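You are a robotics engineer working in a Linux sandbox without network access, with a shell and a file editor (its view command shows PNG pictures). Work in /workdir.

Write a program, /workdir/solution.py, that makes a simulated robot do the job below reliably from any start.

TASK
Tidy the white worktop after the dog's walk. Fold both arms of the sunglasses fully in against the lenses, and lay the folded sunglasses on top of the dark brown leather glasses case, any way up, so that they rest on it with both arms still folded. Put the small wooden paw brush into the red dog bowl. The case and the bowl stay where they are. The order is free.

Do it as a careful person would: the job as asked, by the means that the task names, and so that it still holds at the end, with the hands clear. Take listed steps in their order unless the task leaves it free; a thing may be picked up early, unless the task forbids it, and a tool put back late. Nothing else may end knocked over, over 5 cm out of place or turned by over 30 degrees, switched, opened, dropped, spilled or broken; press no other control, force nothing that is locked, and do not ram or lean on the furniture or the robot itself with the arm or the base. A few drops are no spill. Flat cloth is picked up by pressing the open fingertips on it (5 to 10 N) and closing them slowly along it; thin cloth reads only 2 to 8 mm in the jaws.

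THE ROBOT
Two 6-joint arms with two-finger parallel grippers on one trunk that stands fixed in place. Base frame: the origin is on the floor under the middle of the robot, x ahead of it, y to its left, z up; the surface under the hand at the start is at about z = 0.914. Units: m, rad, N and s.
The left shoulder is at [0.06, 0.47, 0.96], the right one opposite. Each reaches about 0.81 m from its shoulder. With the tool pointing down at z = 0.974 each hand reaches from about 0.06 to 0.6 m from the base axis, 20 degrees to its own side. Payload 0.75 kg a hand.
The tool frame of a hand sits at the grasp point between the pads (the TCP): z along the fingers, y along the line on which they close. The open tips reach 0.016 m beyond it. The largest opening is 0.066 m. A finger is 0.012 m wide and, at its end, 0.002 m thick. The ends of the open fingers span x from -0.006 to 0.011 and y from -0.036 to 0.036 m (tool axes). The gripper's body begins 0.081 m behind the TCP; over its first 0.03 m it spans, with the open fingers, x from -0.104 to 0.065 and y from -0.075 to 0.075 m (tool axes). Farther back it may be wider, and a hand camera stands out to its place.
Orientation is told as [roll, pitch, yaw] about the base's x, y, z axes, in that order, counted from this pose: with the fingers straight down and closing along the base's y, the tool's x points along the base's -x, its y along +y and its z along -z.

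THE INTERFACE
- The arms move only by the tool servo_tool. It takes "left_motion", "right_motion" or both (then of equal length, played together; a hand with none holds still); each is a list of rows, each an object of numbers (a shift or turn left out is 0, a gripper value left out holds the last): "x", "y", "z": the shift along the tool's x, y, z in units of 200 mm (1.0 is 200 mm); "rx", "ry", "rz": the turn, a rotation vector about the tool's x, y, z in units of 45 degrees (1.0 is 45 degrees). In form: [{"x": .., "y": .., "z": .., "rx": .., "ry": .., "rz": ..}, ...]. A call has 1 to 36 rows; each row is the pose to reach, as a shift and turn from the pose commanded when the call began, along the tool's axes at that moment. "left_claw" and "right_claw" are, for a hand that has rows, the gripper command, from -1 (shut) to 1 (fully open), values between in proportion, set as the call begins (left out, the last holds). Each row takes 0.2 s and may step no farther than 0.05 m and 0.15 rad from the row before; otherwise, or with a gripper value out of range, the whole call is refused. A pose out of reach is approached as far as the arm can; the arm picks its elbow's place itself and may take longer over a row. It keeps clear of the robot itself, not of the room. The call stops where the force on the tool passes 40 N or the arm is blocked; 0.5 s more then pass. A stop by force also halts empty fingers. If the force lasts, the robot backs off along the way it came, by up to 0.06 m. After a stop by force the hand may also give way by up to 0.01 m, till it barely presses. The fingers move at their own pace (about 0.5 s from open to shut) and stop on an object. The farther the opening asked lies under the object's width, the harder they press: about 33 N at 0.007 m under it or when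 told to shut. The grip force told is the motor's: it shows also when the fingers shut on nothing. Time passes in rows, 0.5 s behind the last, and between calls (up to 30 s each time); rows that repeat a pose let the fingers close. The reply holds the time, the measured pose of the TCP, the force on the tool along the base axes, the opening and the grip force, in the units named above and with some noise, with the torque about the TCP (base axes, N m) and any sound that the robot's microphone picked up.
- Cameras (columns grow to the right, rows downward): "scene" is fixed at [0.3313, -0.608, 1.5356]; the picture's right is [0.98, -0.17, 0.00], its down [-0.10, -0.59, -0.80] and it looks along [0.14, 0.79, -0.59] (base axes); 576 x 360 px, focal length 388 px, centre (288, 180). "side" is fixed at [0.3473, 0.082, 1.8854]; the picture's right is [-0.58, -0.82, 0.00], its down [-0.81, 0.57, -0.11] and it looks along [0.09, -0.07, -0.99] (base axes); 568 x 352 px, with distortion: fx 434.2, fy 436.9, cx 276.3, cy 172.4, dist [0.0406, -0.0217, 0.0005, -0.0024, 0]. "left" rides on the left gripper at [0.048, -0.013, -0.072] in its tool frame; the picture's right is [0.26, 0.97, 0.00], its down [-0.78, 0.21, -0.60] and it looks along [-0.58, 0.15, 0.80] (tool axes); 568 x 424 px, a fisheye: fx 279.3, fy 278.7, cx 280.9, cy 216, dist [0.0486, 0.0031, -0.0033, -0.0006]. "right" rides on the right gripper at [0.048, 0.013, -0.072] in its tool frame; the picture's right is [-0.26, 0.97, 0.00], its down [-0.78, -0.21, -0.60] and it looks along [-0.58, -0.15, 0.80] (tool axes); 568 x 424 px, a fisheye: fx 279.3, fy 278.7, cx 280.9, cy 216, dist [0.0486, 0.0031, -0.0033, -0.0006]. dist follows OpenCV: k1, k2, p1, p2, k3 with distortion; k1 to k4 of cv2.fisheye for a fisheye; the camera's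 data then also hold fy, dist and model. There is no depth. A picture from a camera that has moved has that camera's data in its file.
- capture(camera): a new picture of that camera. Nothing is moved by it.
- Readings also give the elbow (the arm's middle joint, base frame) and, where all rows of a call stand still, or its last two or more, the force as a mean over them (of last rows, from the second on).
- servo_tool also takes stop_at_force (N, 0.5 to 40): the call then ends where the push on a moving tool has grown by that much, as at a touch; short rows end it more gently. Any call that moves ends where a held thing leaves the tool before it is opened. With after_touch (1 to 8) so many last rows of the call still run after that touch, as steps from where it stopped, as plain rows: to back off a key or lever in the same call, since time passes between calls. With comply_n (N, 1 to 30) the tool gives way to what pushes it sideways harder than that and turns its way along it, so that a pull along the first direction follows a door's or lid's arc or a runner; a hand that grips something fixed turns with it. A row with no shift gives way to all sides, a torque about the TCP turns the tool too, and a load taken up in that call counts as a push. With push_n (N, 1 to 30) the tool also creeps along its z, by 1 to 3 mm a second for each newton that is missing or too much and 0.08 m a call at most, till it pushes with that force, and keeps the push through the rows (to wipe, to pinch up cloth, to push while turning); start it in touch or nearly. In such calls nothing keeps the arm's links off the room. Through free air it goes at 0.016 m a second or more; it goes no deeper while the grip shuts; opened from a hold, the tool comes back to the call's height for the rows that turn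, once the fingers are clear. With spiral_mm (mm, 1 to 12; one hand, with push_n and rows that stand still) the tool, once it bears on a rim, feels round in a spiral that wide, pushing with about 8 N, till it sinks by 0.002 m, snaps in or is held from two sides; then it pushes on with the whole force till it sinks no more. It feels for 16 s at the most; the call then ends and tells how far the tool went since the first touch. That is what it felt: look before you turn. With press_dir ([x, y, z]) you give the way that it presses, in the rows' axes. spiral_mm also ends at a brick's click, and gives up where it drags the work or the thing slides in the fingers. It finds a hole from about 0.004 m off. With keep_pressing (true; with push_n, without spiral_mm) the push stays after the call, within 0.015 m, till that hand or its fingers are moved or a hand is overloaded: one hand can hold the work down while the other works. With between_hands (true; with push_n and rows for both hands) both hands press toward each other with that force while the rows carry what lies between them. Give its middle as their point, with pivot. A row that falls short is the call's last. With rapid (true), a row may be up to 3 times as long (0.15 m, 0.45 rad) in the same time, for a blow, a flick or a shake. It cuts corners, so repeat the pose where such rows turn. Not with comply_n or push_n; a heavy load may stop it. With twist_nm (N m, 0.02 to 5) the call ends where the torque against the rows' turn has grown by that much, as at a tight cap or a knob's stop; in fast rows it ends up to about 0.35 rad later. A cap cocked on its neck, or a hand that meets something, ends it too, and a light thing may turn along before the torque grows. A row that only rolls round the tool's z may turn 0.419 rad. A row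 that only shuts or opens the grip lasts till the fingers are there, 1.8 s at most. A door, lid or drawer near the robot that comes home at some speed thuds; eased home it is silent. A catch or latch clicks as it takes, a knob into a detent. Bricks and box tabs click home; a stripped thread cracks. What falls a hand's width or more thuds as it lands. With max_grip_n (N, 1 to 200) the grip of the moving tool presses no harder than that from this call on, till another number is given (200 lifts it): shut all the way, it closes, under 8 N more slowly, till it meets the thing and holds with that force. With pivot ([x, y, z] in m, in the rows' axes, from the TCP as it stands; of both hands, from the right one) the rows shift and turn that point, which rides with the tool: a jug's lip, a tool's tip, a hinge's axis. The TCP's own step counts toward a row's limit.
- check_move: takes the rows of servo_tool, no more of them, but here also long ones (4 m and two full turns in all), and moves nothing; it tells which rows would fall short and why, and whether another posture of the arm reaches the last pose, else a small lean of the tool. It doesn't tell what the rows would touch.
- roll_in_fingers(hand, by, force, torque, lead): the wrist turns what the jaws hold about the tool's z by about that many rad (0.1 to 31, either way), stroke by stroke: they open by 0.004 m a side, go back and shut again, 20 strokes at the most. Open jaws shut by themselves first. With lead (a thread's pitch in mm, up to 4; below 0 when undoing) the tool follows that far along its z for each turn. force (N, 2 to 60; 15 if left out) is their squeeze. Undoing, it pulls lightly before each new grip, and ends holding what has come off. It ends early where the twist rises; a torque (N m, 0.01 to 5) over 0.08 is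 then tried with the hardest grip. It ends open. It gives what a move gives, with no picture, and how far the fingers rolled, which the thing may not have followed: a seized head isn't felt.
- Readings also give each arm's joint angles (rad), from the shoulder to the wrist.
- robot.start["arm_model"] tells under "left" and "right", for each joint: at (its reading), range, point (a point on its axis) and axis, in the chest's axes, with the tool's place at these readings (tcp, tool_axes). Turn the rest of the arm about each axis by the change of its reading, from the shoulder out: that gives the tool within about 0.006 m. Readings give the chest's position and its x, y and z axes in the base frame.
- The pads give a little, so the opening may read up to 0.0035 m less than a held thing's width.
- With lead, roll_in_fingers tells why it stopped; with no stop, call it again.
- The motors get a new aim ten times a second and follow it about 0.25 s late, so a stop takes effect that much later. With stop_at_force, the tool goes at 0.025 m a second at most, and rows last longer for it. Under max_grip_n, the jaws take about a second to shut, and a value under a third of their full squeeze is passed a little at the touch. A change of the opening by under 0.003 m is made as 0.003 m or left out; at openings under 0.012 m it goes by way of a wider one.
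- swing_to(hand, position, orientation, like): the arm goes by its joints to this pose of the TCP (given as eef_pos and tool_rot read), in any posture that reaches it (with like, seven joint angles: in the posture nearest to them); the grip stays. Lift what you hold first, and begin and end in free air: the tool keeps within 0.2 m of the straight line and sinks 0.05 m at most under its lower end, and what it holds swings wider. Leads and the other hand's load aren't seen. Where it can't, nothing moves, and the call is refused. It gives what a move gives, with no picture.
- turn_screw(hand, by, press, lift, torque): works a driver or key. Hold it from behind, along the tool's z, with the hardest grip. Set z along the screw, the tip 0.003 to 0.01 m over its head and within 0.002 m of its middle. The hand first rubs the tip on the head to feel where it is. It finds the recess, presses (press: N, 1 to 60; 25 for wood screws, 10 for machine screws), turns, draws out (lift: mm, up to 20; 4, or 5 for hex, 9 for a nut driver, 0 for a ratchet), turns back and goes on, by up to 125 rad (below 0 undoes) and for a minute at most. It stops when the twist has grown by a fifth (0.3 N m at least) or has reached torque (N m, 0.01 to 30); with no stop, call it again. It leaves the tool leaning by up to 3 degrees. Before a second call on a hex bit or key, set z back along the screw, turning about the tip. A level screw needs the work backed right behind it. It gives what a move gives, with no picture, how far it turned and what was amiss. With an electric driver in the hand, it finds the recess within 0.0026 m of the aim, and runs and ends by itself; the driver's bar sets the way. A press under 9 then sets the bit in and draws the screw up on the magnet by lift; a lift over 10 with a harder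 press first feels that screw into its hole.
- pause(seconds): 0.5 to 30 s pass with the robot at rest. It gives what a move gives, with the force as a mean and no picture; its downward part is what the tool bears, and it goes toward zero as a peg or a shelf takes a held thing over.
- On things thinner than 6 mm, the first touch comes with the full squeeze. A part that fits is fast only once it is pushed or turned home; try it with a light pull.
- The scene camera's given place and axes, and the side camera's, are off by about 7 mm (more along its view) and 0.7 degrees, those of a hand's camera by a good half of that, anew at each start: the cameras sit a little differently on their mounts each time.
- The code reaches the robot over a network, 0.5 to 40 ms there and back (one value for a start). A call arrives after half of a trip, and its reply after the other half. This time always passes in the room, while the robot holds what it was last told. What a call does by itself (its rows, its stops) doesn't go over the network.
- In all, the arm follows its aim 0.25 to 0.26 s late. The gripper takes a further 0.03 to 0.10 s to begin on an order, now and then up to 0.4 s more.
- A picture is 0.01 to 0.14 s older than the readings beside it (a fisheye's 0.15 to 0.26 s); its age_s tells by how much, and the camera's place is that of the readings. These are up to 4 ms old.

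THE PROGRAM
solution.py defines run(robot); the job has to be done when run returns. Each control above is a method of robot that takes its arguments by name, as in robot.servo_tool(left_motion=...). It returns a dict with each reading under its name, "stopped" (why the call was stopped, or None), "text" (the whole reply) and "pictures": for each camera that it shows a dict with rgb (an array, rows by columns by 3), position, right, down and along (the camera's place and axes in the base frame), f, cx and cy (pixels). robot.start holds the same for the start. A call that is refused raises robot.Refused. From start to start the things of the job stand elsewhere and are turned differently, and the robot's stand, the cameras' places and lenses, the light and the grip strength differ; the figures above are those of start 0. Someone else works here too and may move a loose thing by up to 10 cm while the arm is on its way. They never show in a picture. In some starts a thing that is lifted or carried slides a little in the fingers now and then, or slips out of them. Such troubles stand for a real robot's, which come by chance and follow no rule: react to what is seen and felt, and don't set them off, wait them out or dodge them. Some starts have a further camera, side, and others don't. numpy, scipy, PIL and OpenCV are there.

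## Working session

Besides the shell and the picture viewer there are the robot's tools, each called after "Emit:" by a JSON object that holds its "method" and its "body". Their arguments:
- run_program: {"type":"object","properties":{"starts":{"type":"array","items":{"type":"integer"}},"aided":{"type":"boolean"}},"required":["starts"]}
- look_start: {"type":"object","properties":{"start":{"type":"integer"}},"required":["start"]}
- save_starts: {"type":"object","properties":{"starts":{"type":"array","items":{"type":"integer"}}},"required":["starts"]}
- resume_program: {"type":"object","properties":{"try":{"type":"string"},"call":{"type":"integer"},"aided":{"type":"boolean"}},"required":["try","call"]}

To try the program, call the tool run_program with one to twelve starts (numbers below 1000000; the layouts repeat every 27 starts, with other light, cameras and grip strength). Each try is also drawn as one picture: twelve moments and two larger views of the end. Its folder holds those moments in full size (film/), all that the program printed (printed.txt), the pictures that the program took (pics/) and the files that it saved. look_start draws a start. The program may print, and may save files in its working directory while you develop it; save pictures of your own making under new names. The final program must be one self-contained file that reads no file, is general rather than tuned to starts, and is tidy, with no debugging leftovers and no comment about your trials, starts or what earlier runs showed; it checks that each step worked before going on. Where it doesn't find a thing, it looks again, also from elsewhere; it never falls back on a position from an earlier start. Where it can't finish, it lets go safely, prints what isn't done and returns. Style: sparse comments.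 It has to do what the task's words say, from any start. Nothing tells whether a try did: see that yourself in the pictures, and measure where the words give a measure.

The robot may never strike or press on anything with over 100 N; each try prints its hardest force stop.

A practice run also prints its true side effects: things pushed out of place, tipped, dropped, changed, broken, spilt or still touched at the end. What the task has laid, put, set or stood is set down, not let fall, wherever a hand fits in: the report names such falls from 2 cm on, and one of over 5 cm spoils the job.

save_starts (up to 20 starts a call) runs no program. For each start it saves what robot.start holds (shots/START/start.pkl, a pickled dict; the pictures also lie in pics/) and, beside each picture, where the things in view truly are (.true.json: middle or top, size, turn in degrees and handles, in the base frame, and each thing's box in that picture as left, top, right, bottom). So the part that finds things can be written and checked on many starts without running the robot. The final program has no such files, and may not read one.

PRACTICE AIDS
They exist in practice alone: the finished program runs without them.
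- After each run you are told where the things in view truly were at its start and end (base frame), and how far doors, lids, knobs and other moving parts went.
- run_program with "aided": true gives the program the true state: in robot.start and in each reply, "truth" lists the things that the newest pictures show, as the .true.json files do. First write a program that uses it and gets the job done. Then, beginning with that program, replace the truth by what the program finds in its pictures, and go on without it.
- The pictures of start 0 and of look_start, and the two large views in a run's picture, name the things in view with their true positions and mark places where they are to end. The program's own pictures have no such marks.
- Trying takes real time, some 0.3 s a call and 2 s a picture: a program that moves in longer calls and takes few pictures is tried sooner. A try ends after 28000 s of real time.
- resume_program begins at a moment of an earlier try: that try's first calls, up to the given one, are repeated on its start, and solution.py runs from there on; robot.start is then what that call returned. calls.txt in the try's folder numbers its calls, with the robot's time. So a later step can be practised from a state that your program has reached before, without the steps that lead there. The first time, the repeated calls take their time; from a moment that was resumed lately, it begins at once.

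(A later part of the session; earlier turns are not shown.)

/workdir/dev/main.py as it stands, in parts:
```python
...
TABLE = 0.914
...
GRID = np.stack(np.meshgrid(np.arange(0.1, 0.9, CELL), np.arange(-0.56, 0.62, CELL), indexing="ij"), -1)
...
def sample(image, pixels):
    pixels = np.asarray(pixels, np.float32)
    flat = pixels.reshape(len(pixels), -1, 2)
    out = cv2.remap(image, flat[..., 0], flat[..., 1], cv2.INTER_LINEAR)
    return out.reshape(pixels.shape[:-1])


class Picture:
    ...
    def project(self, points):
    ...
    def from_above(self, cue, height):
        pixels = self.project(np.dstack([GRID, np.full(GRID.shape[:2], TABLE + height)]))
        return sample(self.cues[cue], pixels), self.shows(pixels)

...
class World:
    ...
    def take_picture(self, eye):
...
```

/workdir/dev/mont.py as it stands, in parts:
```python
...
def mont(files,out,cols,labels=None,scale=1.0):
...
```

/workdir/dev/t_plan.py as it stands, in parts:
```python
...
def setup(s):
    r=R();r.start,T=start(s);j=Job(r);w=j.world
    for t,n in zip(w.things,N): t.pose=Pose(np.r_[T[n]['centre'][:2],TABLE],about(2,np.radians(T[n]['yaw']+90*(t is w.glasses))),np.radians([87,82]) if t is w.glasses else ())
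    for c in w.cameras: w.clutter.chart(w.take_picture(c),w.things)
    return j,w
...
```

```bash
cd /workdir && cat src/4_arm.py
```

```text
UPPER_ARM, CRANK, FOREARM, HAND = np.hypot(0.3, 0.06), np.arctan2(0.06, 0.3), 0.3, 0.2
FLANGE = about(1, np.pi / 2)
JOINT_LOW = np.array([-2.0, -1.6, CRANK, -2.2, 0.3, -2.9])
JOINT_HIGH = np.array([2.0, 1.17, 2.95, 2.2, 2.1, 2.9])
LEVERS = np.array([0.6, 0.6, 0.45, 0.2, 0.2, 0.05])


def forward(q):
    """The tool's position and axes and the elbow's position, counted from the shoulder."""
    q = np.moveaxis(np.asarray(q), -1, 0)
    waist = about(2, q[0])
    elbow = UPPER_ARM * (waist @ about(1, q[1] + CRANK))[..., 2]
    forearm = waist @ about(1, q[1] + q[2] - np.pi / 2)
    R = forearm @ about(0, q[3]) @ about(1, q[4]) @ about(0, q[5]) @ FLANGE
    return elbow + FOREARM * forearm[..., 0] + HAND * R[..., 2], R, elbow


def inverse(p, R, least_bend=0.0):
    x, y, z = np.moveaxis(p - HAND * R[..., 2], -1, 0)
    cosine = (x * x + y * y + z * z - UPPER_ARM ** 2 - FOREARM ** 2) / (2 * UPPER_ARM * FOREARM)
    bend = np.arccos(np.clip(cosine, -1, np.cos(least_bend)))
    waist = np.arctan2(y, x)
    lift = np.arctan2(np.hypot(x, y), z) - np.arctan2(FOREARM * np.sin(bend), UPPER_ARM + FOREARM * np.cos(bend))
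    m = about(1, np.pi / 2 - lift - bend) @ about(2, -waist) @ R @ FLANGE.T
    return np.stack([waist, lift - CRANK, bend + CRANK, np.arctan2(m[..., 1, 0], -m[..., 2, 0]),
                     np.arccos(np.clip(m[..., 0, 0], -1, 1)), np.arctan2(m[..., 0, 1], m[..., 0, 2])], -1)


def subdivide(path, step, angle):
    """The joint path from its second point on, in steps no longer than the given ones."""
    steps = []
    for a, b in zip(path, path[1:]):
        p, R, _ = forward(np.linspace(a, b, 9))
        shift = np.linalg.norm(np.diff(p, axis=0), axis=1).max()
        swing = np.linalg.norm(turn_of(R[1:] @ R[:-1].transpose(0, 2, 1)), axis=1).max()
        steps += list(np.linspace(a, b, 2 + int(8 * max(shift / step, swing / angle)))[1:])
    return np.array(steps)


def sag_and_play(q):
    """How far each joint hangs off its command, and how far friction holds it back."""
    forearm = about(1, q[1] + q[2] - np.pi / 2)
    hand = forearm @ about(0, q[3]) @ about(1, q[4])
    moment = np.cross(UP, hand[:, 0])
    sag = np.array([0, 0.0225 * np.sin(q[1] + CRANK) + 0.0137 * forearm[0, 0] + 0.0027 * hand[0, 0],
                    0.0056 * forearm[0, 0] + 0.0037 * hand[0, 0],
                    0.006 * moment @ forearm[:, 0], 0.006 * moment @ hand[:, 1], 0])
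    return sag, np.array([0.003, 0.0104 + 0.4 * abs(sag[1]), 0.0075, 0.003, 0.004, 0.003])


class Arm:
    """An arm with its hand camera. Poses and joint angles are the true ones, as far as they are known."""

    spread = np.array([0.012, 0.008, 0.008, 0.04, 0.03, 0.03, 0.006, 0.006, 0.003])
    drift = np.array([0, 0, 0, 0.002, 0.002, 0.002, 0.0005, 0.0005, 0.0005])

    def __init__(self, robot, name):
        self.robot, self.name = robot, name
        self.seat = np.add(robot.start["chest position"], robot.start["arm_model"][name]["point"][1])
        self.shoulder, self.offsets = self.seat.copy(), np.zeros(6)
        self.home = inverse(np.array([0.19, 0.0, 0.07]), about(1, -0.4) @ DOWN_TOOL)
        self.command = self.aim = None
        self.side, self.trims = np.zeros(6), np.zeros((2, 6))
        self.take(robot.start)
        picture = Picture(robot.start["pictures"][name])
        p, R, _ = forward(self.read)
        self.mount = self.given_mount = Pose((picture.p - self.seat - p) @ R, R.T @ picture.R)
        self.finger_views = []

    def take(self, reply):
        self.reply, self.width = reply, reply[self.name + "_grip_width"]
        R = Rotation.from_euler("xyz", reply[self.name + "_tool_rot"]).as_matrix() @ DOWN_TOOL
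        self.read = inverse(reply[self.name + "_eef_pos"] - self.seat, R)

    @property
    def q(self):
        return self.read + self.offsets

    @property
    def tool(self):
        p, R, _ = forward(self.q)
        return Pose(p + self.shoulder, R)

    def joints_for(self, p, R):
        return inverse(p - self.shoulder, R, 0.28)

    def strain(self, p, R):
        """How awkward the poses are for this arm; infinite where it cannot take them."""
        q = self.joints_for(p, R)
        stretch = np.linalg.norm(p - HAND * R[..., 2] - self.shoulder, axis=-1)
        room = np.minimum(q - JOINT_LOW, JOINT_HIGH - q).min(-1)
        cost = (ramp(stretch, 0.575, 0.598) ** 2 + ramp(room, 0.25, 0) ** 2
                + 0.1 * q[..., 3] ** 2 + 0.05 * q[..., 5] ** 2)
        return np.where((stretch < 0.598) & (room > 0), cost, np.inf)

    def balls(self, q, width):
        p, R, elbow = forward(q)
        hand = np.vstack([finger_balls(width), BODY_BALLS])
        wrist = p - HAND * R[..., 2]
        forearm = wrist[..., None, :] + (elbow - wrist)[..., None, :] * np.linspace(0.2, 1, 5)[:, None]
        centres = np.concatenate([p[..., None, :] + hand[:, :3] @ R.swapaxes(-1, -2), forearm], -2)
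        return centres + self.shoulder, np.r_[hand[:, 3], np.full(5, 0.045)]

    def anchor(self):
        """Rows count from the commanded pose, which is unknown at first and after a stop: set it anew."""
        command = self.read - sag_and_play(self.read)[0]
        p, R, _ = forward(command)
        try:
            self.take(self.robot.swing_to(
                hand=self.name, position=(p + self.seat).tolist(), like=self.reply[self.name + "_joint angles"],
                orientation=Rotation.from_matrix(R @ DOWN_TOOL).as_euler("xyz").tolist()))
        except self.robot.Refused:
            command = self.read
        self.command, self.aim, self.side = command, self.read, np.zeros(6)

    def command_for(self, aim):
        sag, play = sag_and_play(aim)
        return aim - sag + self.side * play + (self.trims * [1 - self.side, 1 + self.side]).sum(0) / 2

    def send(self, commands, **options):
        commands = subdivide([self.command, *commands], 0.045, 0.135)
        for part in np.array_split(commands, -(-len(commands) // 36)):
            (p0, R0, _), (p, R, _) = forward(self.command), forward(part)
            rows = np.c_[(p - p0) @ R0 / 0.2, turn_of(R0.T @ R) / (np.pi / 4)].tolist()
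            options[self.name + "_motion"] = [dict(zip(("x", "y", "z", "rx", "ry", "rz"), row)) for row in rows]
            self.take(self.robot.servo_tool(**options))
            trouble = self.reply["stopped"] or next((key for key in self.reply if "out of reach" in key), None)
            self.command = None if trouble else part[-1]
            if trouble:
                raise Setback(f"the {self.name} arm stopped: {trouble}")

    def follow(self, path, pace=0.03):
        """Goes through the joint positions at so many metres a row, leading the joints by their sag and play."""
        if self.command is None:
            self.anchor()
        commands = []
        for aim in subdivide([self.aim, *(np.array(path) - self.offsets)], pace, 0.04 + 2 * pace):
            self.side, self.aim = np.clip(self.side + (aim - self.aim) / 0.001, -1, 1), aim
            commands.append(self.command_for(aim))
        self.send(commands + commands[-1:] * 2)

    @property
    def lag(self):
        return forward(self.aim)[0] - forward(self.read)[0]

    def settle(self, rounds=4):
        for _ in range(rounds):
            if np.linalg.norm(self.lag) < 0.0013:
                break
            error = inverse(forward(self.aim)[0], forward(self.read)[1]) - self.read
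            error *= abs(error) * LEVERS > 0.0005
            self.trims = np.clip(self.trims + 0.6 * error * [self.side < -0.9, self.side > 0.9], -0.015, 0.015)
            self.side = np.where(error == 0, self.side, np.sign(error))
            self.send([self.command_for(self.aim)] * 2)

    def line(self, goal, pace=0.008):
        if self.command is None:
            self.anchor()
        p, R, _ = forward(self.aim + self.offsets)
        shift = goal.p - self.shoulder - p
        shares = np.linspace(0, 1, 2 + int(1.1 * np.linalg.norm(shift) / pace))[1:, None]
        self.follow(self.joints_for(self.shoulder + p + shares * shift, turn(shares * turn_of(goal.R @ R.T)) @ R), pace)

    def grip(self, width):
        if self.command is None:
            self.anchor()
        claw = float(np.clip(2 * width / OPENING - 1, -1, 1))
        self.send([self.command] * 4, **{self.name + "_claw": claw})

    def nudge(self, step):
        self.offsets, self.shoulder = self.offsets + step[:6], self.shoulder + step[6:]

    def motions(self, point):
        """The shift and turn of a point that rides with the camera, for each calibrated figure."""
        p, R, _ = forward(self.q + 1e-5 * np.eye(6))
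        tool = self.tool
        turns = turn_of(R @ tool.R.T)
        shifts = p + self.shoulder - tool.p + np.cross(turns, point - tool.p)
        return np.c_[np.c_[shifts, turns].T / 1e-5, np.eye(6, 3)]

    def place(self, picture):
        camera = self.tool @ self.mount
        picture.p, picture.R = camera.p, camera.R

    def calibrate_mount(self, picture):
        """Finds how the camera sits on the hand from the outline of the open fingers in its first pictures."""
        if self.width < 0.06 or len(self.finger_views) > 4:
            return
        self.finger_views.append(picture)
        shares = np.linspace(0.15, 0.93, 14), np.linspace(0.25, 0.75, 5), np.linspace(0.06, 0.9, 14)
        points, ways = along_segments(FINGER_EDGE + [0, self.width / 2, 0], shares)
        points, ways = np.vstack([points, points * [1, -1, 1]]), np.vstack([-ways, ways * [1, -1, 1]])
        prior, error = np.diag(np.array([0.003, 0.003, 0.005, 0.004, 0.004, 0.004]) ** -2), np.zeros(6)
        self.mount = self.given_mount
        for reach in (28, 24, 20, 12, 8, 4, 3, 3):
            normal, pull = prior.copy(), -prior @ error
            for view in self.finger_views:
                view.p, view.R = self.mount.p, self.mount.R
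                pixels, normals = view.normals(points, ways)
                offset, strength = view.seek("dark", pixels, normals, reach)
                slopes = -view.slopes(points, normals, rigid_motions(points - view.p))
                weighted = slopes * (4 * (strength > 0.15) / (1 + (4 * offset / reach) ** 2))[:, None]
                normal, pull = normal + weighted.T @ slopes, pull + weighted.T @ offset
            error = error + np.linalg.solve(normal, pull)
            self.mount = self.given_mount.moved(error)

    def hide_in(self, picture, own):
        for part, side in itertools.product((FINGER_BLADE, FINGER_ROOT), (1, -1)):
            picture.hide(self.tool.outer((part + [0, self.width / 2, 0]) * [1, side, 1]))
        if not own:
            centres, radii = self.balls(self.q, self.width)
            for centre, radius in zip(centres[radii > 0.02], radii[radii > 0.02]):
                picture.hide(centre + 0.9 * radius * BALL)


class FixedCamera:
    spread = np.array([0.008, 0.008, 0.01, 0.01, 0.01, 0.01])

    def __init__(self, name, data):
        picture = Picture(data)
        self.name, self.pose = name, Pose(picture.p, picture.R)

    def nudge(self, step):
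        self.pose = self.pose.moved(step)

    def motions(self, point):
        return np.vstack([rigid_motions(point - self.pose.p).T, np.eye(3, 6, 3)])

    def place(self, picture):
        picture.p, picture.R = self.pose.p, self.pose.R
```

```bash
cd /workdir && cat src/5_world.py src/6_job.py
```

```text
FLAT = np.array([0.05, 0.05, 0.0007, 0.01, 0.01, 0.5])
ASKEW = np.array([0.05, 0.05, 0.02, 0.3, 0.3, 0.5])
GATE = 30.0


class World:
    """A Kalman filter over the things' poses and the errors of the arms and cameras, and a map of the clutter."""

    def __init__(self, robot):
        self.robot = robot
        self.arms = [Arm(robot, name) for name in ("right", "left")]
        self.cameras = [FixedCamera(name, data) for name, data in robot.start["pictures"].items()
                        if name not in ("right", "left")]
        self.things = self.bowl, self.glasses, self.case, self.brush = Bowl(), Glasses(), Case(), Brush()
        parts = [*self.arms, *self.cameras, *self.things]
        spreads = [getattr(part, "spread", FLAT) for part in parts]
        ends = np.cumsum([len(spread) for spread in spreads])
        self.span = {part: slice(end - len(spread), end) for part, spread, end in zip(parts, spreads, ends)}
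        self.covariance = np.diag(np.concatenate(spreads) ** 2)
        self.clutter = Clutter()

    def without_memory_of(self, thing, spread):
        covariance, span = self.covariance.copy(), self.span[thing]
        covariance[span] = covariance[:, span] = 0
        covariance[span, span] = np.diag(np.square(spread))
        return covariance

    def suppose(self, thing, pose, spread):
        thing.pose, self.covariance = pose, self.without_memory_of(thing, spread)

    def loosen(self, part, spread):
        self.covariance[self.span[part], self.span[part]] += np.diag(np.square(spread))

    def slopes(self, eye, thing, point):
        slopes = np.zeros((6, len(self.covariance)))
        slopes[:, self.span[thing]], slopes[:, self.span[eye]] = np.eye(6), -eye.motions(point)
        return slopes

    def absorb(self, eye, thing, fit, expected, covariance):
        """Takes the fit in, unless it is at odds with what was expected."""
        slopes, surprise = self.slopes(eye, thing, fit.p), expected.step_to(fit)
        weight = np.linalg.inv(slopes @ covariance @ slopes.T + fit.noise)
        self.chi = surprise @ weight @ surprise
        if self.chi > GATE:
            return False
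        gain = covariance @ slopes.T @ weight
        thing.pose, thing.sighting = Pose(expected.p, expected.R, fit.folds), fit
        self.covariance = covariance - gain @ slopes @ covariance
        self.covariance = (self.covariance + self.covariance.T) / 2
        for part, span in self.span.items():
            part.nudge(gain[span] @ surprise)
        return True

    def observe(self, eye, picture, thing):
        """Follows the thing where it was, or else looks for it all over the picture."""
        known = thing.pose
        if known is not None:
            if unit(picture.p - known.p)[2] < 0.4:
                return False
            slopes = self.slopes(eye, thing, known.p)
            doubt = np.sqrt(np.diag(slopes @ self.covariance @ slopes.T))
            slack, tilt = 0.004 + 2.5 * doubt[:3].max(), max(0.05, doubt[3:5].max())
            fit = thing.fit(picture, known, slack, tilt)
            if fit.seen < 0.4 and not thing.missed:
                return False
            if fit.good:
                twin = thing.fit(picture, fit @ Pose(np.zeros(3), about(2, np.pi), fit.folds[::-1]), 0.005, tilt)
                if twin.score < fit.score + 0.15 and self.absorb(eye, thing, fit, known, self.covariance):
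                    thing.missed = False
                    return True
            thing.missed = True
        found = [fit for fit in thing.search(picture)
                 if fit.seen > 0.6 and (known is None or np.linalg.norm(fit.p - known.p) < thing.leeway)]
        for spread, fit in itertools.product((FLAT, ASKEW), found):
            if fit.score > found[0].score - 0.25 and self.absorb(
                    eye, thing, fit, thing.at_rest(fit), self.without_memory_of(thing, spread)):
                thing.missed = False
                self.fresh = spread
                return True
        return False

    def take_picture(self, eye):
        picture = Picture(self.robot.capture(camera=eye.name)["pictures"][eye.name])
        if eye in self.arms:
            self.loosen(eye, eye.drift)
            eye.calibrate_mount(copy.deepcopy(picture))
        eye.place(picture)
        for arm in self.arms:
            arm.hide_in(picture, arm is eye)
        return picture

    def look(self, eye, things=None):
        """Takes a picture and returns the things that it bears out."""
        self.picture, seen = self.take_picture(eye), []
        for thing in self.things if things is None else things:
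            if self.observe(eye, self.picture, thing):
                seen.append(thing)
                eye.place(self.picture)
        return seen

    def distance(self, points, ignoring=()):
        return np.min([self.clutter.distance(points)] + [
            thing.distance(points) for thing in self.things if thing.pose is not None and thing not in ignoring], 0)

    def clearance(self, arm, q, width, ignoring=()):
        centres, radii = arm.balls(q, width)
        over_table = centres[..., 2] - TABLE + np.where(radii < 0.01, 0.01, 0)
        return (np.minimum(self.distance(centres, ignoring), over_table) - radii).min(-1)

    def awkwardness(self, arm, poses, width, ignoring=(), room=0.012):
        cost = arm.strain(poses.p, poses.R)
        possible = np.isfinite(cost)
        clearance = self.clearance(arm, arm.joints_for(poses.p[possible], poses.R[possible]), width, ignoring)
        cost[possible] += crowding(clearance, room)
        return cost


class Clutter:
    """Where the worktop is bare and where other things stand: coloured ones count as low, large tan ones as tall."""

    def __init__(self):
        self.bare = np.zeros(GRID.shape[:2], bool)
        self.votes = np.zeros((2,) + self.bare.shape)
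        self.gaps = np.ones(self.votes.shape)

    def chart(self, picture, things):
        (light, shown), (colour, _) = (picture.from_above(cue, 0.0) for cue in ("light", "colour"))
        self.bare |= shown & (light > 0.62) & (colour < 0.12)
        for thing in things:
            if thing.pose is not None:
                picture.hide(thing.pose.outer(thing.cloud))
        for k, (cue, height, size) in enumerate((("colour", 0.015, 3), ("tan", 0.045, 11))):
            value, shown = picture.from_above(cue, height)
            filled = cv2.morphologyEx(np.uint8(shown & (value > 0.27)), cv2.MORPH_CLOSE, np.ones((5, 5)))
            self.votes[k] += shown * np.where(filled, 1, -1)
            taken = cv2.morphologyEx(np.uint8(self.votes[k] > 0), cv2.MORPH_OPEN, np.ones((size, size)))
            self.gaps[k] = np.minimum(cv2.distanceTransform(1 - taken, cv2.DIST_L2, 5) * CELL, 1)

    @staticmethod
    def cells(points):
        cells = np.clip(np.round((points[..., :2] - GRID[0, 0]) / CELL), 0, np.subtract(GRID.shape[:2], 1))
        return tuple(np.moveaxis(cells.astype(int), -1, 0))

    def distance(self, points):
        low, tall = (gaps[self.cells(points)] for gaps in self.gaps)
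        height = points[..., 2] - TABLE
        return np.minimum(np.maximum(low + 0.007, height - 0.027), np.maximum(tall - 0.02, height - 0.25))


def backed_off(pose, gap):
    return pose.shifted(-gap * pose.R[..., 2])


def cheapest(options):
    cost, *choice = min(options, key=lambda option: option[0])
    if not np.isfinite(cost):
        raise Setback("no hand can get at it")
    return choice


class Job:
    def __init__(self, robot):
        self.world = World(robot)
        self.arms = self.world.arms

    def travel(self, arm, goal, load=None):
        """Takes the arm to the joint position by the lowest way that is clear."""
        for other in self.arms:
            if other is not arm and goal is not arm.home:
                self.park(other)
        ends = np.array([arm.q, goal])
        p, R, _ = forward(ends)
        routes = []
        for lift, back in itertools.product((0, 0.02, 0.04, 0.07, 0.1, 0.14, 0.2), (0, 1)):
            way = unit(UP - 3 * back * R[..., 2])
            rise = np.maximum(p[:, 2].min() + lift - p[:, 2], 0)
            raised = inverse(p + way * (rise / way[:, 2])[:, None], R, 0.28)
            path = subdivide([ends[0], *raised.clip(JOINT_LOW, JOINT_HIGH + 0.05), ends[1]], 0.012, 0.06)
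            clearance = self.world.clearance(arm, np.vstack([ends, path]), arm.width, [load])
            if load:
                at, turned, _ = forward(np.vstack([ends, path]))
                points = arm.tool.inner(load.pose.outer(load.hull)) @ turned.swapaxes(1, 2) + (at + arm.shoulder)[:, None]
                gaps = np.minimum(self.world.distance(points, [load]), points[..., 2] - TABLE)
                clearance = np.minimum(clearance, gaps.min(1) + 0.012)
            lack = max(min(0.025, *clearance[:2] - 0.003) - clearance.min(), 0)
            routes.append((20 * lack + lift if lack < 0.02 else np.inf, raised))
            if lack == 0:
                break
        arm.follow([*cheapest(routes)[0].clip(JOINT_LOW, JOINT_HIGH + 0.05), goal], 0.015 if load else 0.03)

    def go_to(self, arm, pose, load=None):
        self.travel(arm, arm.joints_for(pose.p, pose.R), load)

    def park(self, arm):
        if (abs(arm.q - arm.home) * LEVERS).max() > 0.04:
            self.travel(arm, arm.home)

    def viewpoints(self, arm, point, distance, facing=None):
        heading, lean, farther = combinations(np.arange(-1.6, 1.7, 0.2), np.arange(0.1, 0.85, 0.1), (0, 0.03, 0.06, 0.1))
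        R = about(2, heading) @ about(1, -lean) @ DOWN_TOOL
        poses = Pose(point - (distance + farther)[:, None] * R[..., 2], R)
        cost = self.world.awkwardness(arm, poses, OPENING, room=0.04) + 2 * (lean - 0.3) ** 2 + 8 * farther
        if facing is not None:
            cost += 10 * ramp(abs(np.cos(heading - facing)) * np.sin(lean + 0.25), 0.6, 0) ** 2 * 5
        return poses, cost

    def inspect(self, thing, arms, tries=3):
        """Has a hand camera look at the thing, if need be from several sides."""
        world, used = self.world, []
        for _ in range(tries):
            options = []
            for arm in arms:
                poses, cost = self.viewpoints(arm, thing.pose.p, thing.viewing_distance,
                                              thing.pose.yaw if thing is world.glasses else None)
                cost += sum(5 * ramp(np.linalg.norm(poses.p - p, axis=1), 0.05, 0) for p in used)
                options.append((cost.min(), arm, poses[cost.argmin()]))
            arm, pose = cheapest(options)
            used.append(pose.p)
            self.go_to(arm, pose)
            if arm.width < 0.06:
                arm.grip(OPENING)
            if thing in world.look(arm):
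                return
        raise Setback(f"the {thing.name} cannot be seen")

    def confirm(self, arm, thing):
        before = thing.pose
        if thing not in self.world.look(arm):
            raise Setback(f"the {thing.name} cannot be seen")
        if np.linalg.norm(before.step_to(thing.pose) * [1, 1, 1, 0.07, 0.07, 0.07]) > 0.012:
            raise Setback(f"the {thing.name} moved")

    def survey(self):
        world = self.world
        for arm in self.arms:
            self.park(arm)
        pictures = []
        for camera in world.cameras:
            world.look(camera)
            pictures.append(world.picture)
        world.clutter = Clutter()
        for picture in pictures:
            world.clutter.chart(picture, world.things)

    def fold(self, k):
        world, glasses = self.world, self.world.glasses
        options = []
        for heading, lean, roll in itertools.product(np.arange(-0.8, 0.9, 0.2), (0.5, 0.65, 0.8), (-0.25, 0, 0.25)):
            sweep = glasses.sweep(k, about(0, roll) @ about(2, heading) @ about(1, -lean) @ DOWN_TOOL)
            poses = glasses.pose @ sweep
            for arm in self.arms:
                cost = world.awkwardness(arm, poses, 0.0, [glasses]).max()
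                centres, radii = arm.balls(arm.joints_for(poses.p, poses.R), 0.0)
                cost += crowding((glasses.arm_distance(glasses.pose, centres, 1 - k) - radii)[:, radii > 0.008].min(), 0.012)
                options.append((cost + heading ** 2 + 3 * (lean - 0.75) ** 2 + 3 * roll ** 2, arm, sweep))
        arm, sweep = cheapest(options)
        if not arm.finger_views:
            self.inspect(glasses, [arm])
        arm.grip(0.0)
        self.go_to(arm, glasses.pose @ sweep[0])
        self.confirm(arm, glasses)
        poses = glasses.pose @ sweep
        arm.follow(arm.joints_for(poses.p, poses.R), 0.007)
        arm.settle(rounds=1)
        glasses.pose.folds[k] = glasses.stop(k)
        world.loosen(glasses, [0.005, 0.005, 0.001, 0.03, 0.05, 0.06])
        arm.line(backed_off(poses[-1], 0.015).shifted(0.03 * UP))
        self.inspect(glasses, [arm])

    def places(self, thing, pose):
        """Poses in which the thing may end, and what speaks against each."""
        world = self.world
        rest, height = thing.nearest_rest(pose)
        lying = Pose(height * UP - rest @ thing.middle * [1, 1, 0], rest)
        if thing is world.brush:
            yaw, tilt = combinations(ROUND, np.linspace(-0.3, 0.3, 5))
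            p = world.bowl.pose.p + np.outer(world.bowl.floor + 0.045 * abs(tilt), UP)
            return Pose(p, about(2, yaw) @ about(1, tilt)) @ lying, (tilt / 0.3) ** 2
        flip, askew = combinations((-1, 1), np.linspace(-0.24, 0.24, 5))
        R = about(1, 0.04) @ about(2, flip * np.pi / 2 + askew)
        return world.case.pose @ Pose(np.tile(world.case.top, (len(R), 1)), R) @ lying, (askew / 0.2) ** 2

    def best_transfer(self, thing, pose, tried=30):
        """The cost, the arm and the grasp of the easiest way from the pose to where the thing belongs."""
        world = self.world
        (grasps, grasp_costs), (places, place_costs) = thing.grasps(pose), self.places(thing, pose)
        best = np.inf, None, None
        for arm in self.arms:
            costs = grasp_costs + world.awkwardness(arm, grasps, OPENING, [thing])
            for i in np.argsort(costs)[:tried]:
                if costs[i] < best[0]:
                    grasp = pose.inverted() @ grasps[i]
                    cost = costs[i] + (place_costs + self.placing_costs(arm, thing, places @ grasp)).min()
                    if cost < best[0]:
                        best = cost, arm, grasp
        return best

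    def placing_costs(self, arm, thing, poses):
        world = self.world
        return world.awkwardness(arm, poses, thing.release, [thing, world.case] if thing is world.glasses else [thing])
```

```bash
cd /workdir && cat dev/hook.py dev/build.sh dev/vm.py dev/t_plan.py dev/data.py; cat solution.py; ls runs dev
```

```text
import sys, os, time, pickle, traceback
import numpy as np, cv2
import main as M
from draw import draw
NAMES={'sunglasses':'pair of sunglasses','glasses case':'leather glasses case','paw brush':'paw brush','dog bowl':'dog food bowl'}
class Spy:
    def __init__(s,r):
        s.r=r;s.start=dict(r.start);s.Refused=r.Refused;s.log=[('start',{},s.start)];s.T={};s.n=0;s.t=0;s.note(r.start)
        if 'arm_model' not in s.start: s.start['arm_model']=pickle.load(open('/workdir/shots/0/start.pkl','rb'))['arm_model']
        if len(s.start.get('pictures') or {})<3:
            s.start['pictures']={c:r.capture(camera=c)['pictures'][c] for c in('scene','left','right')}
    def note(s,r):
        for t in r.get('truth',[]) or []: s.T[t['name']]=t
        s.t=r.get('time_s',s.t)
    def __getattr__(s,n):
        def f(**k):
            r=getattr(s.r,n)(**k);s.log.append((n,k,r));s.note(r);s.n+=1
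            extra={a:b for a,b in r.items() if a not in s.start and a not in('truth','taken') and 'mean force' not in a and 'joints allow' not in a}
            if r.get('stopped') or extra: print('   !!',s.n,r.get('stopped'),extra)
            return r
        return f
    def state(s):
        T=s.T;g=T.get('pair of sunglasses',{})
        return ' '.join(f"{n[0]}{T[n]['now']}" for n in('left sunglasses arm','right sunglasses arm') if n in T)+f" G {g.get('centre')} {g.get('yaw')} {g.get('tilt')}"
SPY=[None]
def wrap(cls,name,after=None,before=None):
    f=getattr(cls,name)
    def g(self,*a,**k):
        if before: before(self,*a,**k)
        r=f(self,*a,**k)
        if after: after(self,r,*a,**k)
        return r
    setattr(cls,name,g)
def desc(t):
    p=t.pose
    return f"{t.name[:5]} {(p.p*1e3).round().astype(int)} y{np.degrees(p.yaw):.0f} t{np.degrees(np.arccos(np.clip(p.R[2,2],-1,1))):.0f}"+(f" f{np.degrees(p.folds).round()} {t.sighting.arms_seen.round(2)}" if len(p.folds) else '')
def looked(w,seen,eye,*a,**k):
    n=SPY[0].n
    print(f'  {n} look',eye.name,'|',' | '.join(desc(t) if t in (w.glasses,w.brush) else t.name[-4:] for t in seen),'| missed',[t.name for t in w.things if t.missed])
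    im=draw(w.picture,[(t,t.pose,(0,255,0) if t in seen else (255,0,255)) for t in w.things],False)
    cv2.imwrite(f'v{n:03d}_{eye.name}.jpg',im[...,::-1])
def lag(a):
    return ((M.forward(a.read)[0]-M.forward(a.aim)[0])*1e3).round(1)
def install(verbose=True):
    if getattr(M,'hooked',0): return
    M.hooked=1
    wrap(M.World,'look',looked)
    if verbose:
        wrap(M.Arm,'follow',lambda a,r,*x,**k:print(f'  {SPY[0].n} follow',a.name,(a.tool.p*1e3).round(),'lag',lag(a),'t',SPY[0].t))
        wrap(M.Arm,'settle',lambda a,r,*x,**k:print(f'  {SPY[0].n} settle',lag(a),a.reply[a.name+'_contact_force']))
    wrap(M.Arm,'grip',lambda a,r,*x,**k:print(f'  {SPY[0].n} grip',x,a.width,a.reply[a.name+'_grip_force']))
def session(robot,body,verbose=True):
    install(verbose);spy=SPY[0]=Spy(robot);t=time.time()
    try: body(spy)
    except Exception: print(traceback.format_exc())
    pickle.dump(spy.log,open('log.pkl','wb'));print('calls',spy.n,'sim',spy.t,'real',round(time.time()-t))
cd /workdir; cat src/*.py > dev/main.py
import sys,glob,os
sys.path.insert(0,'/workdir/dev')
from mont import mont
F=[]
for arg in sys.argv[1:]:
    d,_,sel=arg.partition(':');fs=sorted(glob.glob(f'/workdir/runs/{d}/v*.jpg'))
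    num=lambda f:int(os.path.basename(f)[1:4])
    if sel:
        keep=set()
        for x in sel.split(','):
            a,_,b=x.partition('-');keep|=set(range(int(a),int(b or a)+1))
        fs=[f for f in fs if num(f) in keep]
    F+=fs
mont(F,'/workdir/dev/a.png',min(3,len(F)) if len(F)<10 else 4,[f[14:] for f in F],1 if len(F)<10 else .75)
import sys,time,pickle;sys.path.insert(0,'dev')
from main import *
from data import *
class R:
    def capture(s,camera): return s.start
N=['dog food bowl','pair of sunglasses','leather glasses case','paw brush']
def setup(s):
    r=R();r.start,T=start(s);j=Job(r);w=j.world
    for t,n in zip(w.things,N): t.pose=Pose(np.r_[T[n]['centre'][:2],TABLE],about(2,np.radians(T[n]['yaw']+90*(t is w.glasses))),np.radians([87,82]) if t is w.glasses else ())
    for c in w.cameras: w.clutter.chart(w.take_picture(c),w.things)
    return j,w
if __name__=='__main__':
  from mont import mont
  ims=[]
  for s in range(27):
    j,w=setup(s);o=[];t0=time.time()
    for t,f in((w.glasses,[87,82]),(w.glasses,[82,87]),(w.brush,[])):
        t.pose.folds=np.radians(f)
        c,a,g=j.best_transfer(t,t.pose,200);o.append(f'{c:5.2f} {a.name[0] if a else "-"} lean {np.arccos(-g.R[2,2]) if a else 0:.2f}')
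    print(s,' | '.join(o),round(time.time()-t0,1))
    im=np.dstack([w.clutter.bare*120]*3).astype(np.uint8);im[w.clutter.gaps[0]==0]=[0,0,255];im[w.clutter.gaps[1]==0]=[255,200,0]
    for t in w.things: im[t.distance(np.dstack([GRID,np.full(GRID.shape[:2],TABLE+.005)]))<0]=[0,255,0]
    ims.append(im[::-1,::-1].copy())
  mont(ims,'dev/a.png',6,list(range(27)))
import pickle, json, glob, numpy as np
def start(s):
    d=pickle.load(open(f'/workdir/shots/{s}/start.pkl','rb'))
    T={}
    for f in glob.glob(f'/workdir/shots/{s}/pics/*.true.json'):
        for t in json.load(open(f))['things']: T[t['name']]=t
    return d,T
def gpose(T):
    l=np.array(T['left sunglasses arm']['pivot']);r=np.array(T['right sunglasses arm']['pivot'])
    a=np.arctan2(*(l-r)[[1,0]])-np.pi/2
    u=np.array([np.cos(a),np.sin(a),0])
    o=((l+r)/2+0.0075*u+np.array(T['pair of sunglasses']['centre']))/2; o[2]=0.914
    return o,a
def views(folder):
    L=pickle.load(open(f'/workdir/runs/{folder}/log.pkl','rb')); last=L[0][2]; out=[]
    for n,c,r in L[1:]:
        if 'left_eef_pos' in r: last=r
        if n=='capture':
            for k,p in r['pictures'].items(): out.append((k,p,last,{t['name']:t for t in r.get('truth',[])}))
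    return out,{t['name']:t for t in L[0][2].get('truth',[])}
import sys
sys.path.insert(0,'/workdir/dev')
from hook import *
from main import *
def body(r):
    j=Job(r);w=j.world;g=w.glasses;a=j.arms[0]
    j.survey();g.pose.folds[:]=np.radians([82,87])
    for v,u,lean,op,z in((-.0395,.0004,0,.066,-.0015),(0,-.004,0,.045,-.0015),(-.0395,.0004,.6,.066,-.0015),(0,-.004,.6,.045,-.0015),(.0395,.0004,.6,.066,-.0015)):
        j.inspect(g,[a]);print('VARIANT',v,lean,r.state())
        R=about(2,np.pi/2)@about(1,-lean)@DOWN_TOOL
        grasp=Pose(np.array([u,v+.003*np.sin(lean),z+.005*np.sin(lean)])-R@TIP,R);g.opening=op;g.force=200
        j.pick(a,g,grasp);w.look(a,[]);print(r.state(),lag(a),a.reply['right_contact_force'])
        held=a.tool.inverted()@g.pose;T=a.tool
        a.line(T.shifted(0.04*UP));a.settle();g.pose=a.tool@held;r.pause(seconds=3);w.look(a,[]);print(r.state(),a.width)
        if a.width<.002: a.grip(op)
        a.line(T.shifted(.002*UP),.004);g.pose=a.tool@held
        a.grip(op);a.line(backed_off(T,.04),.005);w.loosen(g,[.005,.005,.002,.03,.03,.1])
    j.inspect(g,[a]);print(r.state())
def run(robot): session(robot,body,False)
dev:
__pycache__
a.png
b.png
ba1.py
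build.sh
cam.py
data.py
draw.py
err.py
err2.py
fing0.py
fing1.py
hook.py
lag.py
lib0.py
main.py
mont.py
plot.py
poses.pkl
scene0.png
scene1.png
scene2.png
summ.py
t_cue.py
t_mount.py
t_plan.py
t_search.py
t_show.py
t_world.py
vis.py
vm.py

runs:
003_start0
004_start0
005_start0
005_start10
005_start4
006_start0
007_start0
007_start10
007_start19
007_start24
007_start5
007_start8
008_start8
009_start8
010_start10
011_start8
```

View /workdir/start0/pics/000_scene.png

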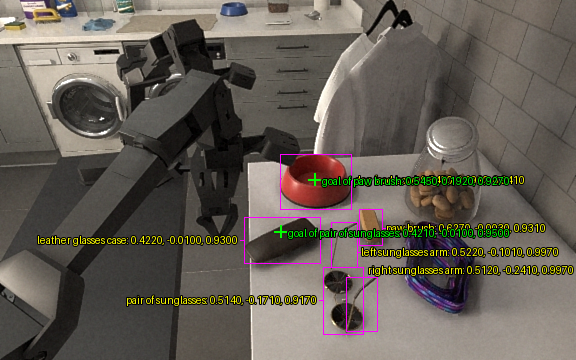

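View /workdir/start0/pics/000_side.png

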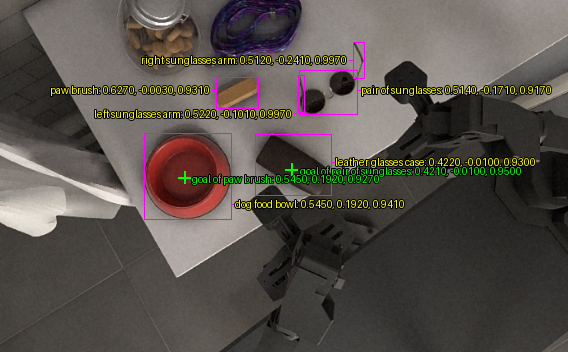

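```bash
cd /workdir && cat dev/mont.py && cat > dev/t_clut.py <<'EOF'
import sys;sys.path.insert(0,'dev')
from t_plan import *
from mont import mont
ims=[];lab=[]
for s in range(int(sys.argv[1]),int(sys.argv[2])):
    j,w=setup(s)
    p=w.take_picture(w.cameras[0]);assert w.cameras[0].name=='scene'
    px=p.project(np.dstack([GRID,np.full(GRID.shape[:2],TABLE+.03)]))
    rgb=np.dstack([sample(c,px) for c in cv2.split(p.rgb)])
    tan,sh=p.from_above('tan',.03);col,_=p.from_above('colour',.03);li,_=p.from_above('light',.03)
    c=(np.dstack([tan*1.5,np.clip(.7-li,0,1),col*1.5]).clip(0,1)*255).astype(np.uint8)
    ims.append(np.vstack([rgb[40:,40:-10][::-1,::-1],c[40:,40:-10][::-1,::-1]]).copy());lab.append(s)
mont(ims,'dev/a.png',7,lab)
EOF
python dev/t_clut.py 0 27
```

```text
import sys, numpy as np
from PIL import Image, ImageDraw
def mont(files,out,cols,labels=None,scale=1.0):
    ims=[Image.open(f).convert('RGB') if isinstance(f,str) else Image.fromarray(f) for f in files]
    ims=[i.resize((int(i.width*scale),int(i.height*scale)),Image.LANCZOS) for i in ims]
    w=max(i.width for i in ims);h=max(i.height for i in ims)
    rows=(len(ims)+cols-1)//cols
    M=Image.new('RGB',(w*cols,h*rows))
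    for k,i in enumerate(ims):
        M.paste(i,((k%cols)*w,(k//cols)*h))
        if labels: ImageDraw.Draw(M).text(((k%cols)*w+4,(k//cols)*h+4),str(labels[k]),fill=(255,255,0))
    M.save(out)
```

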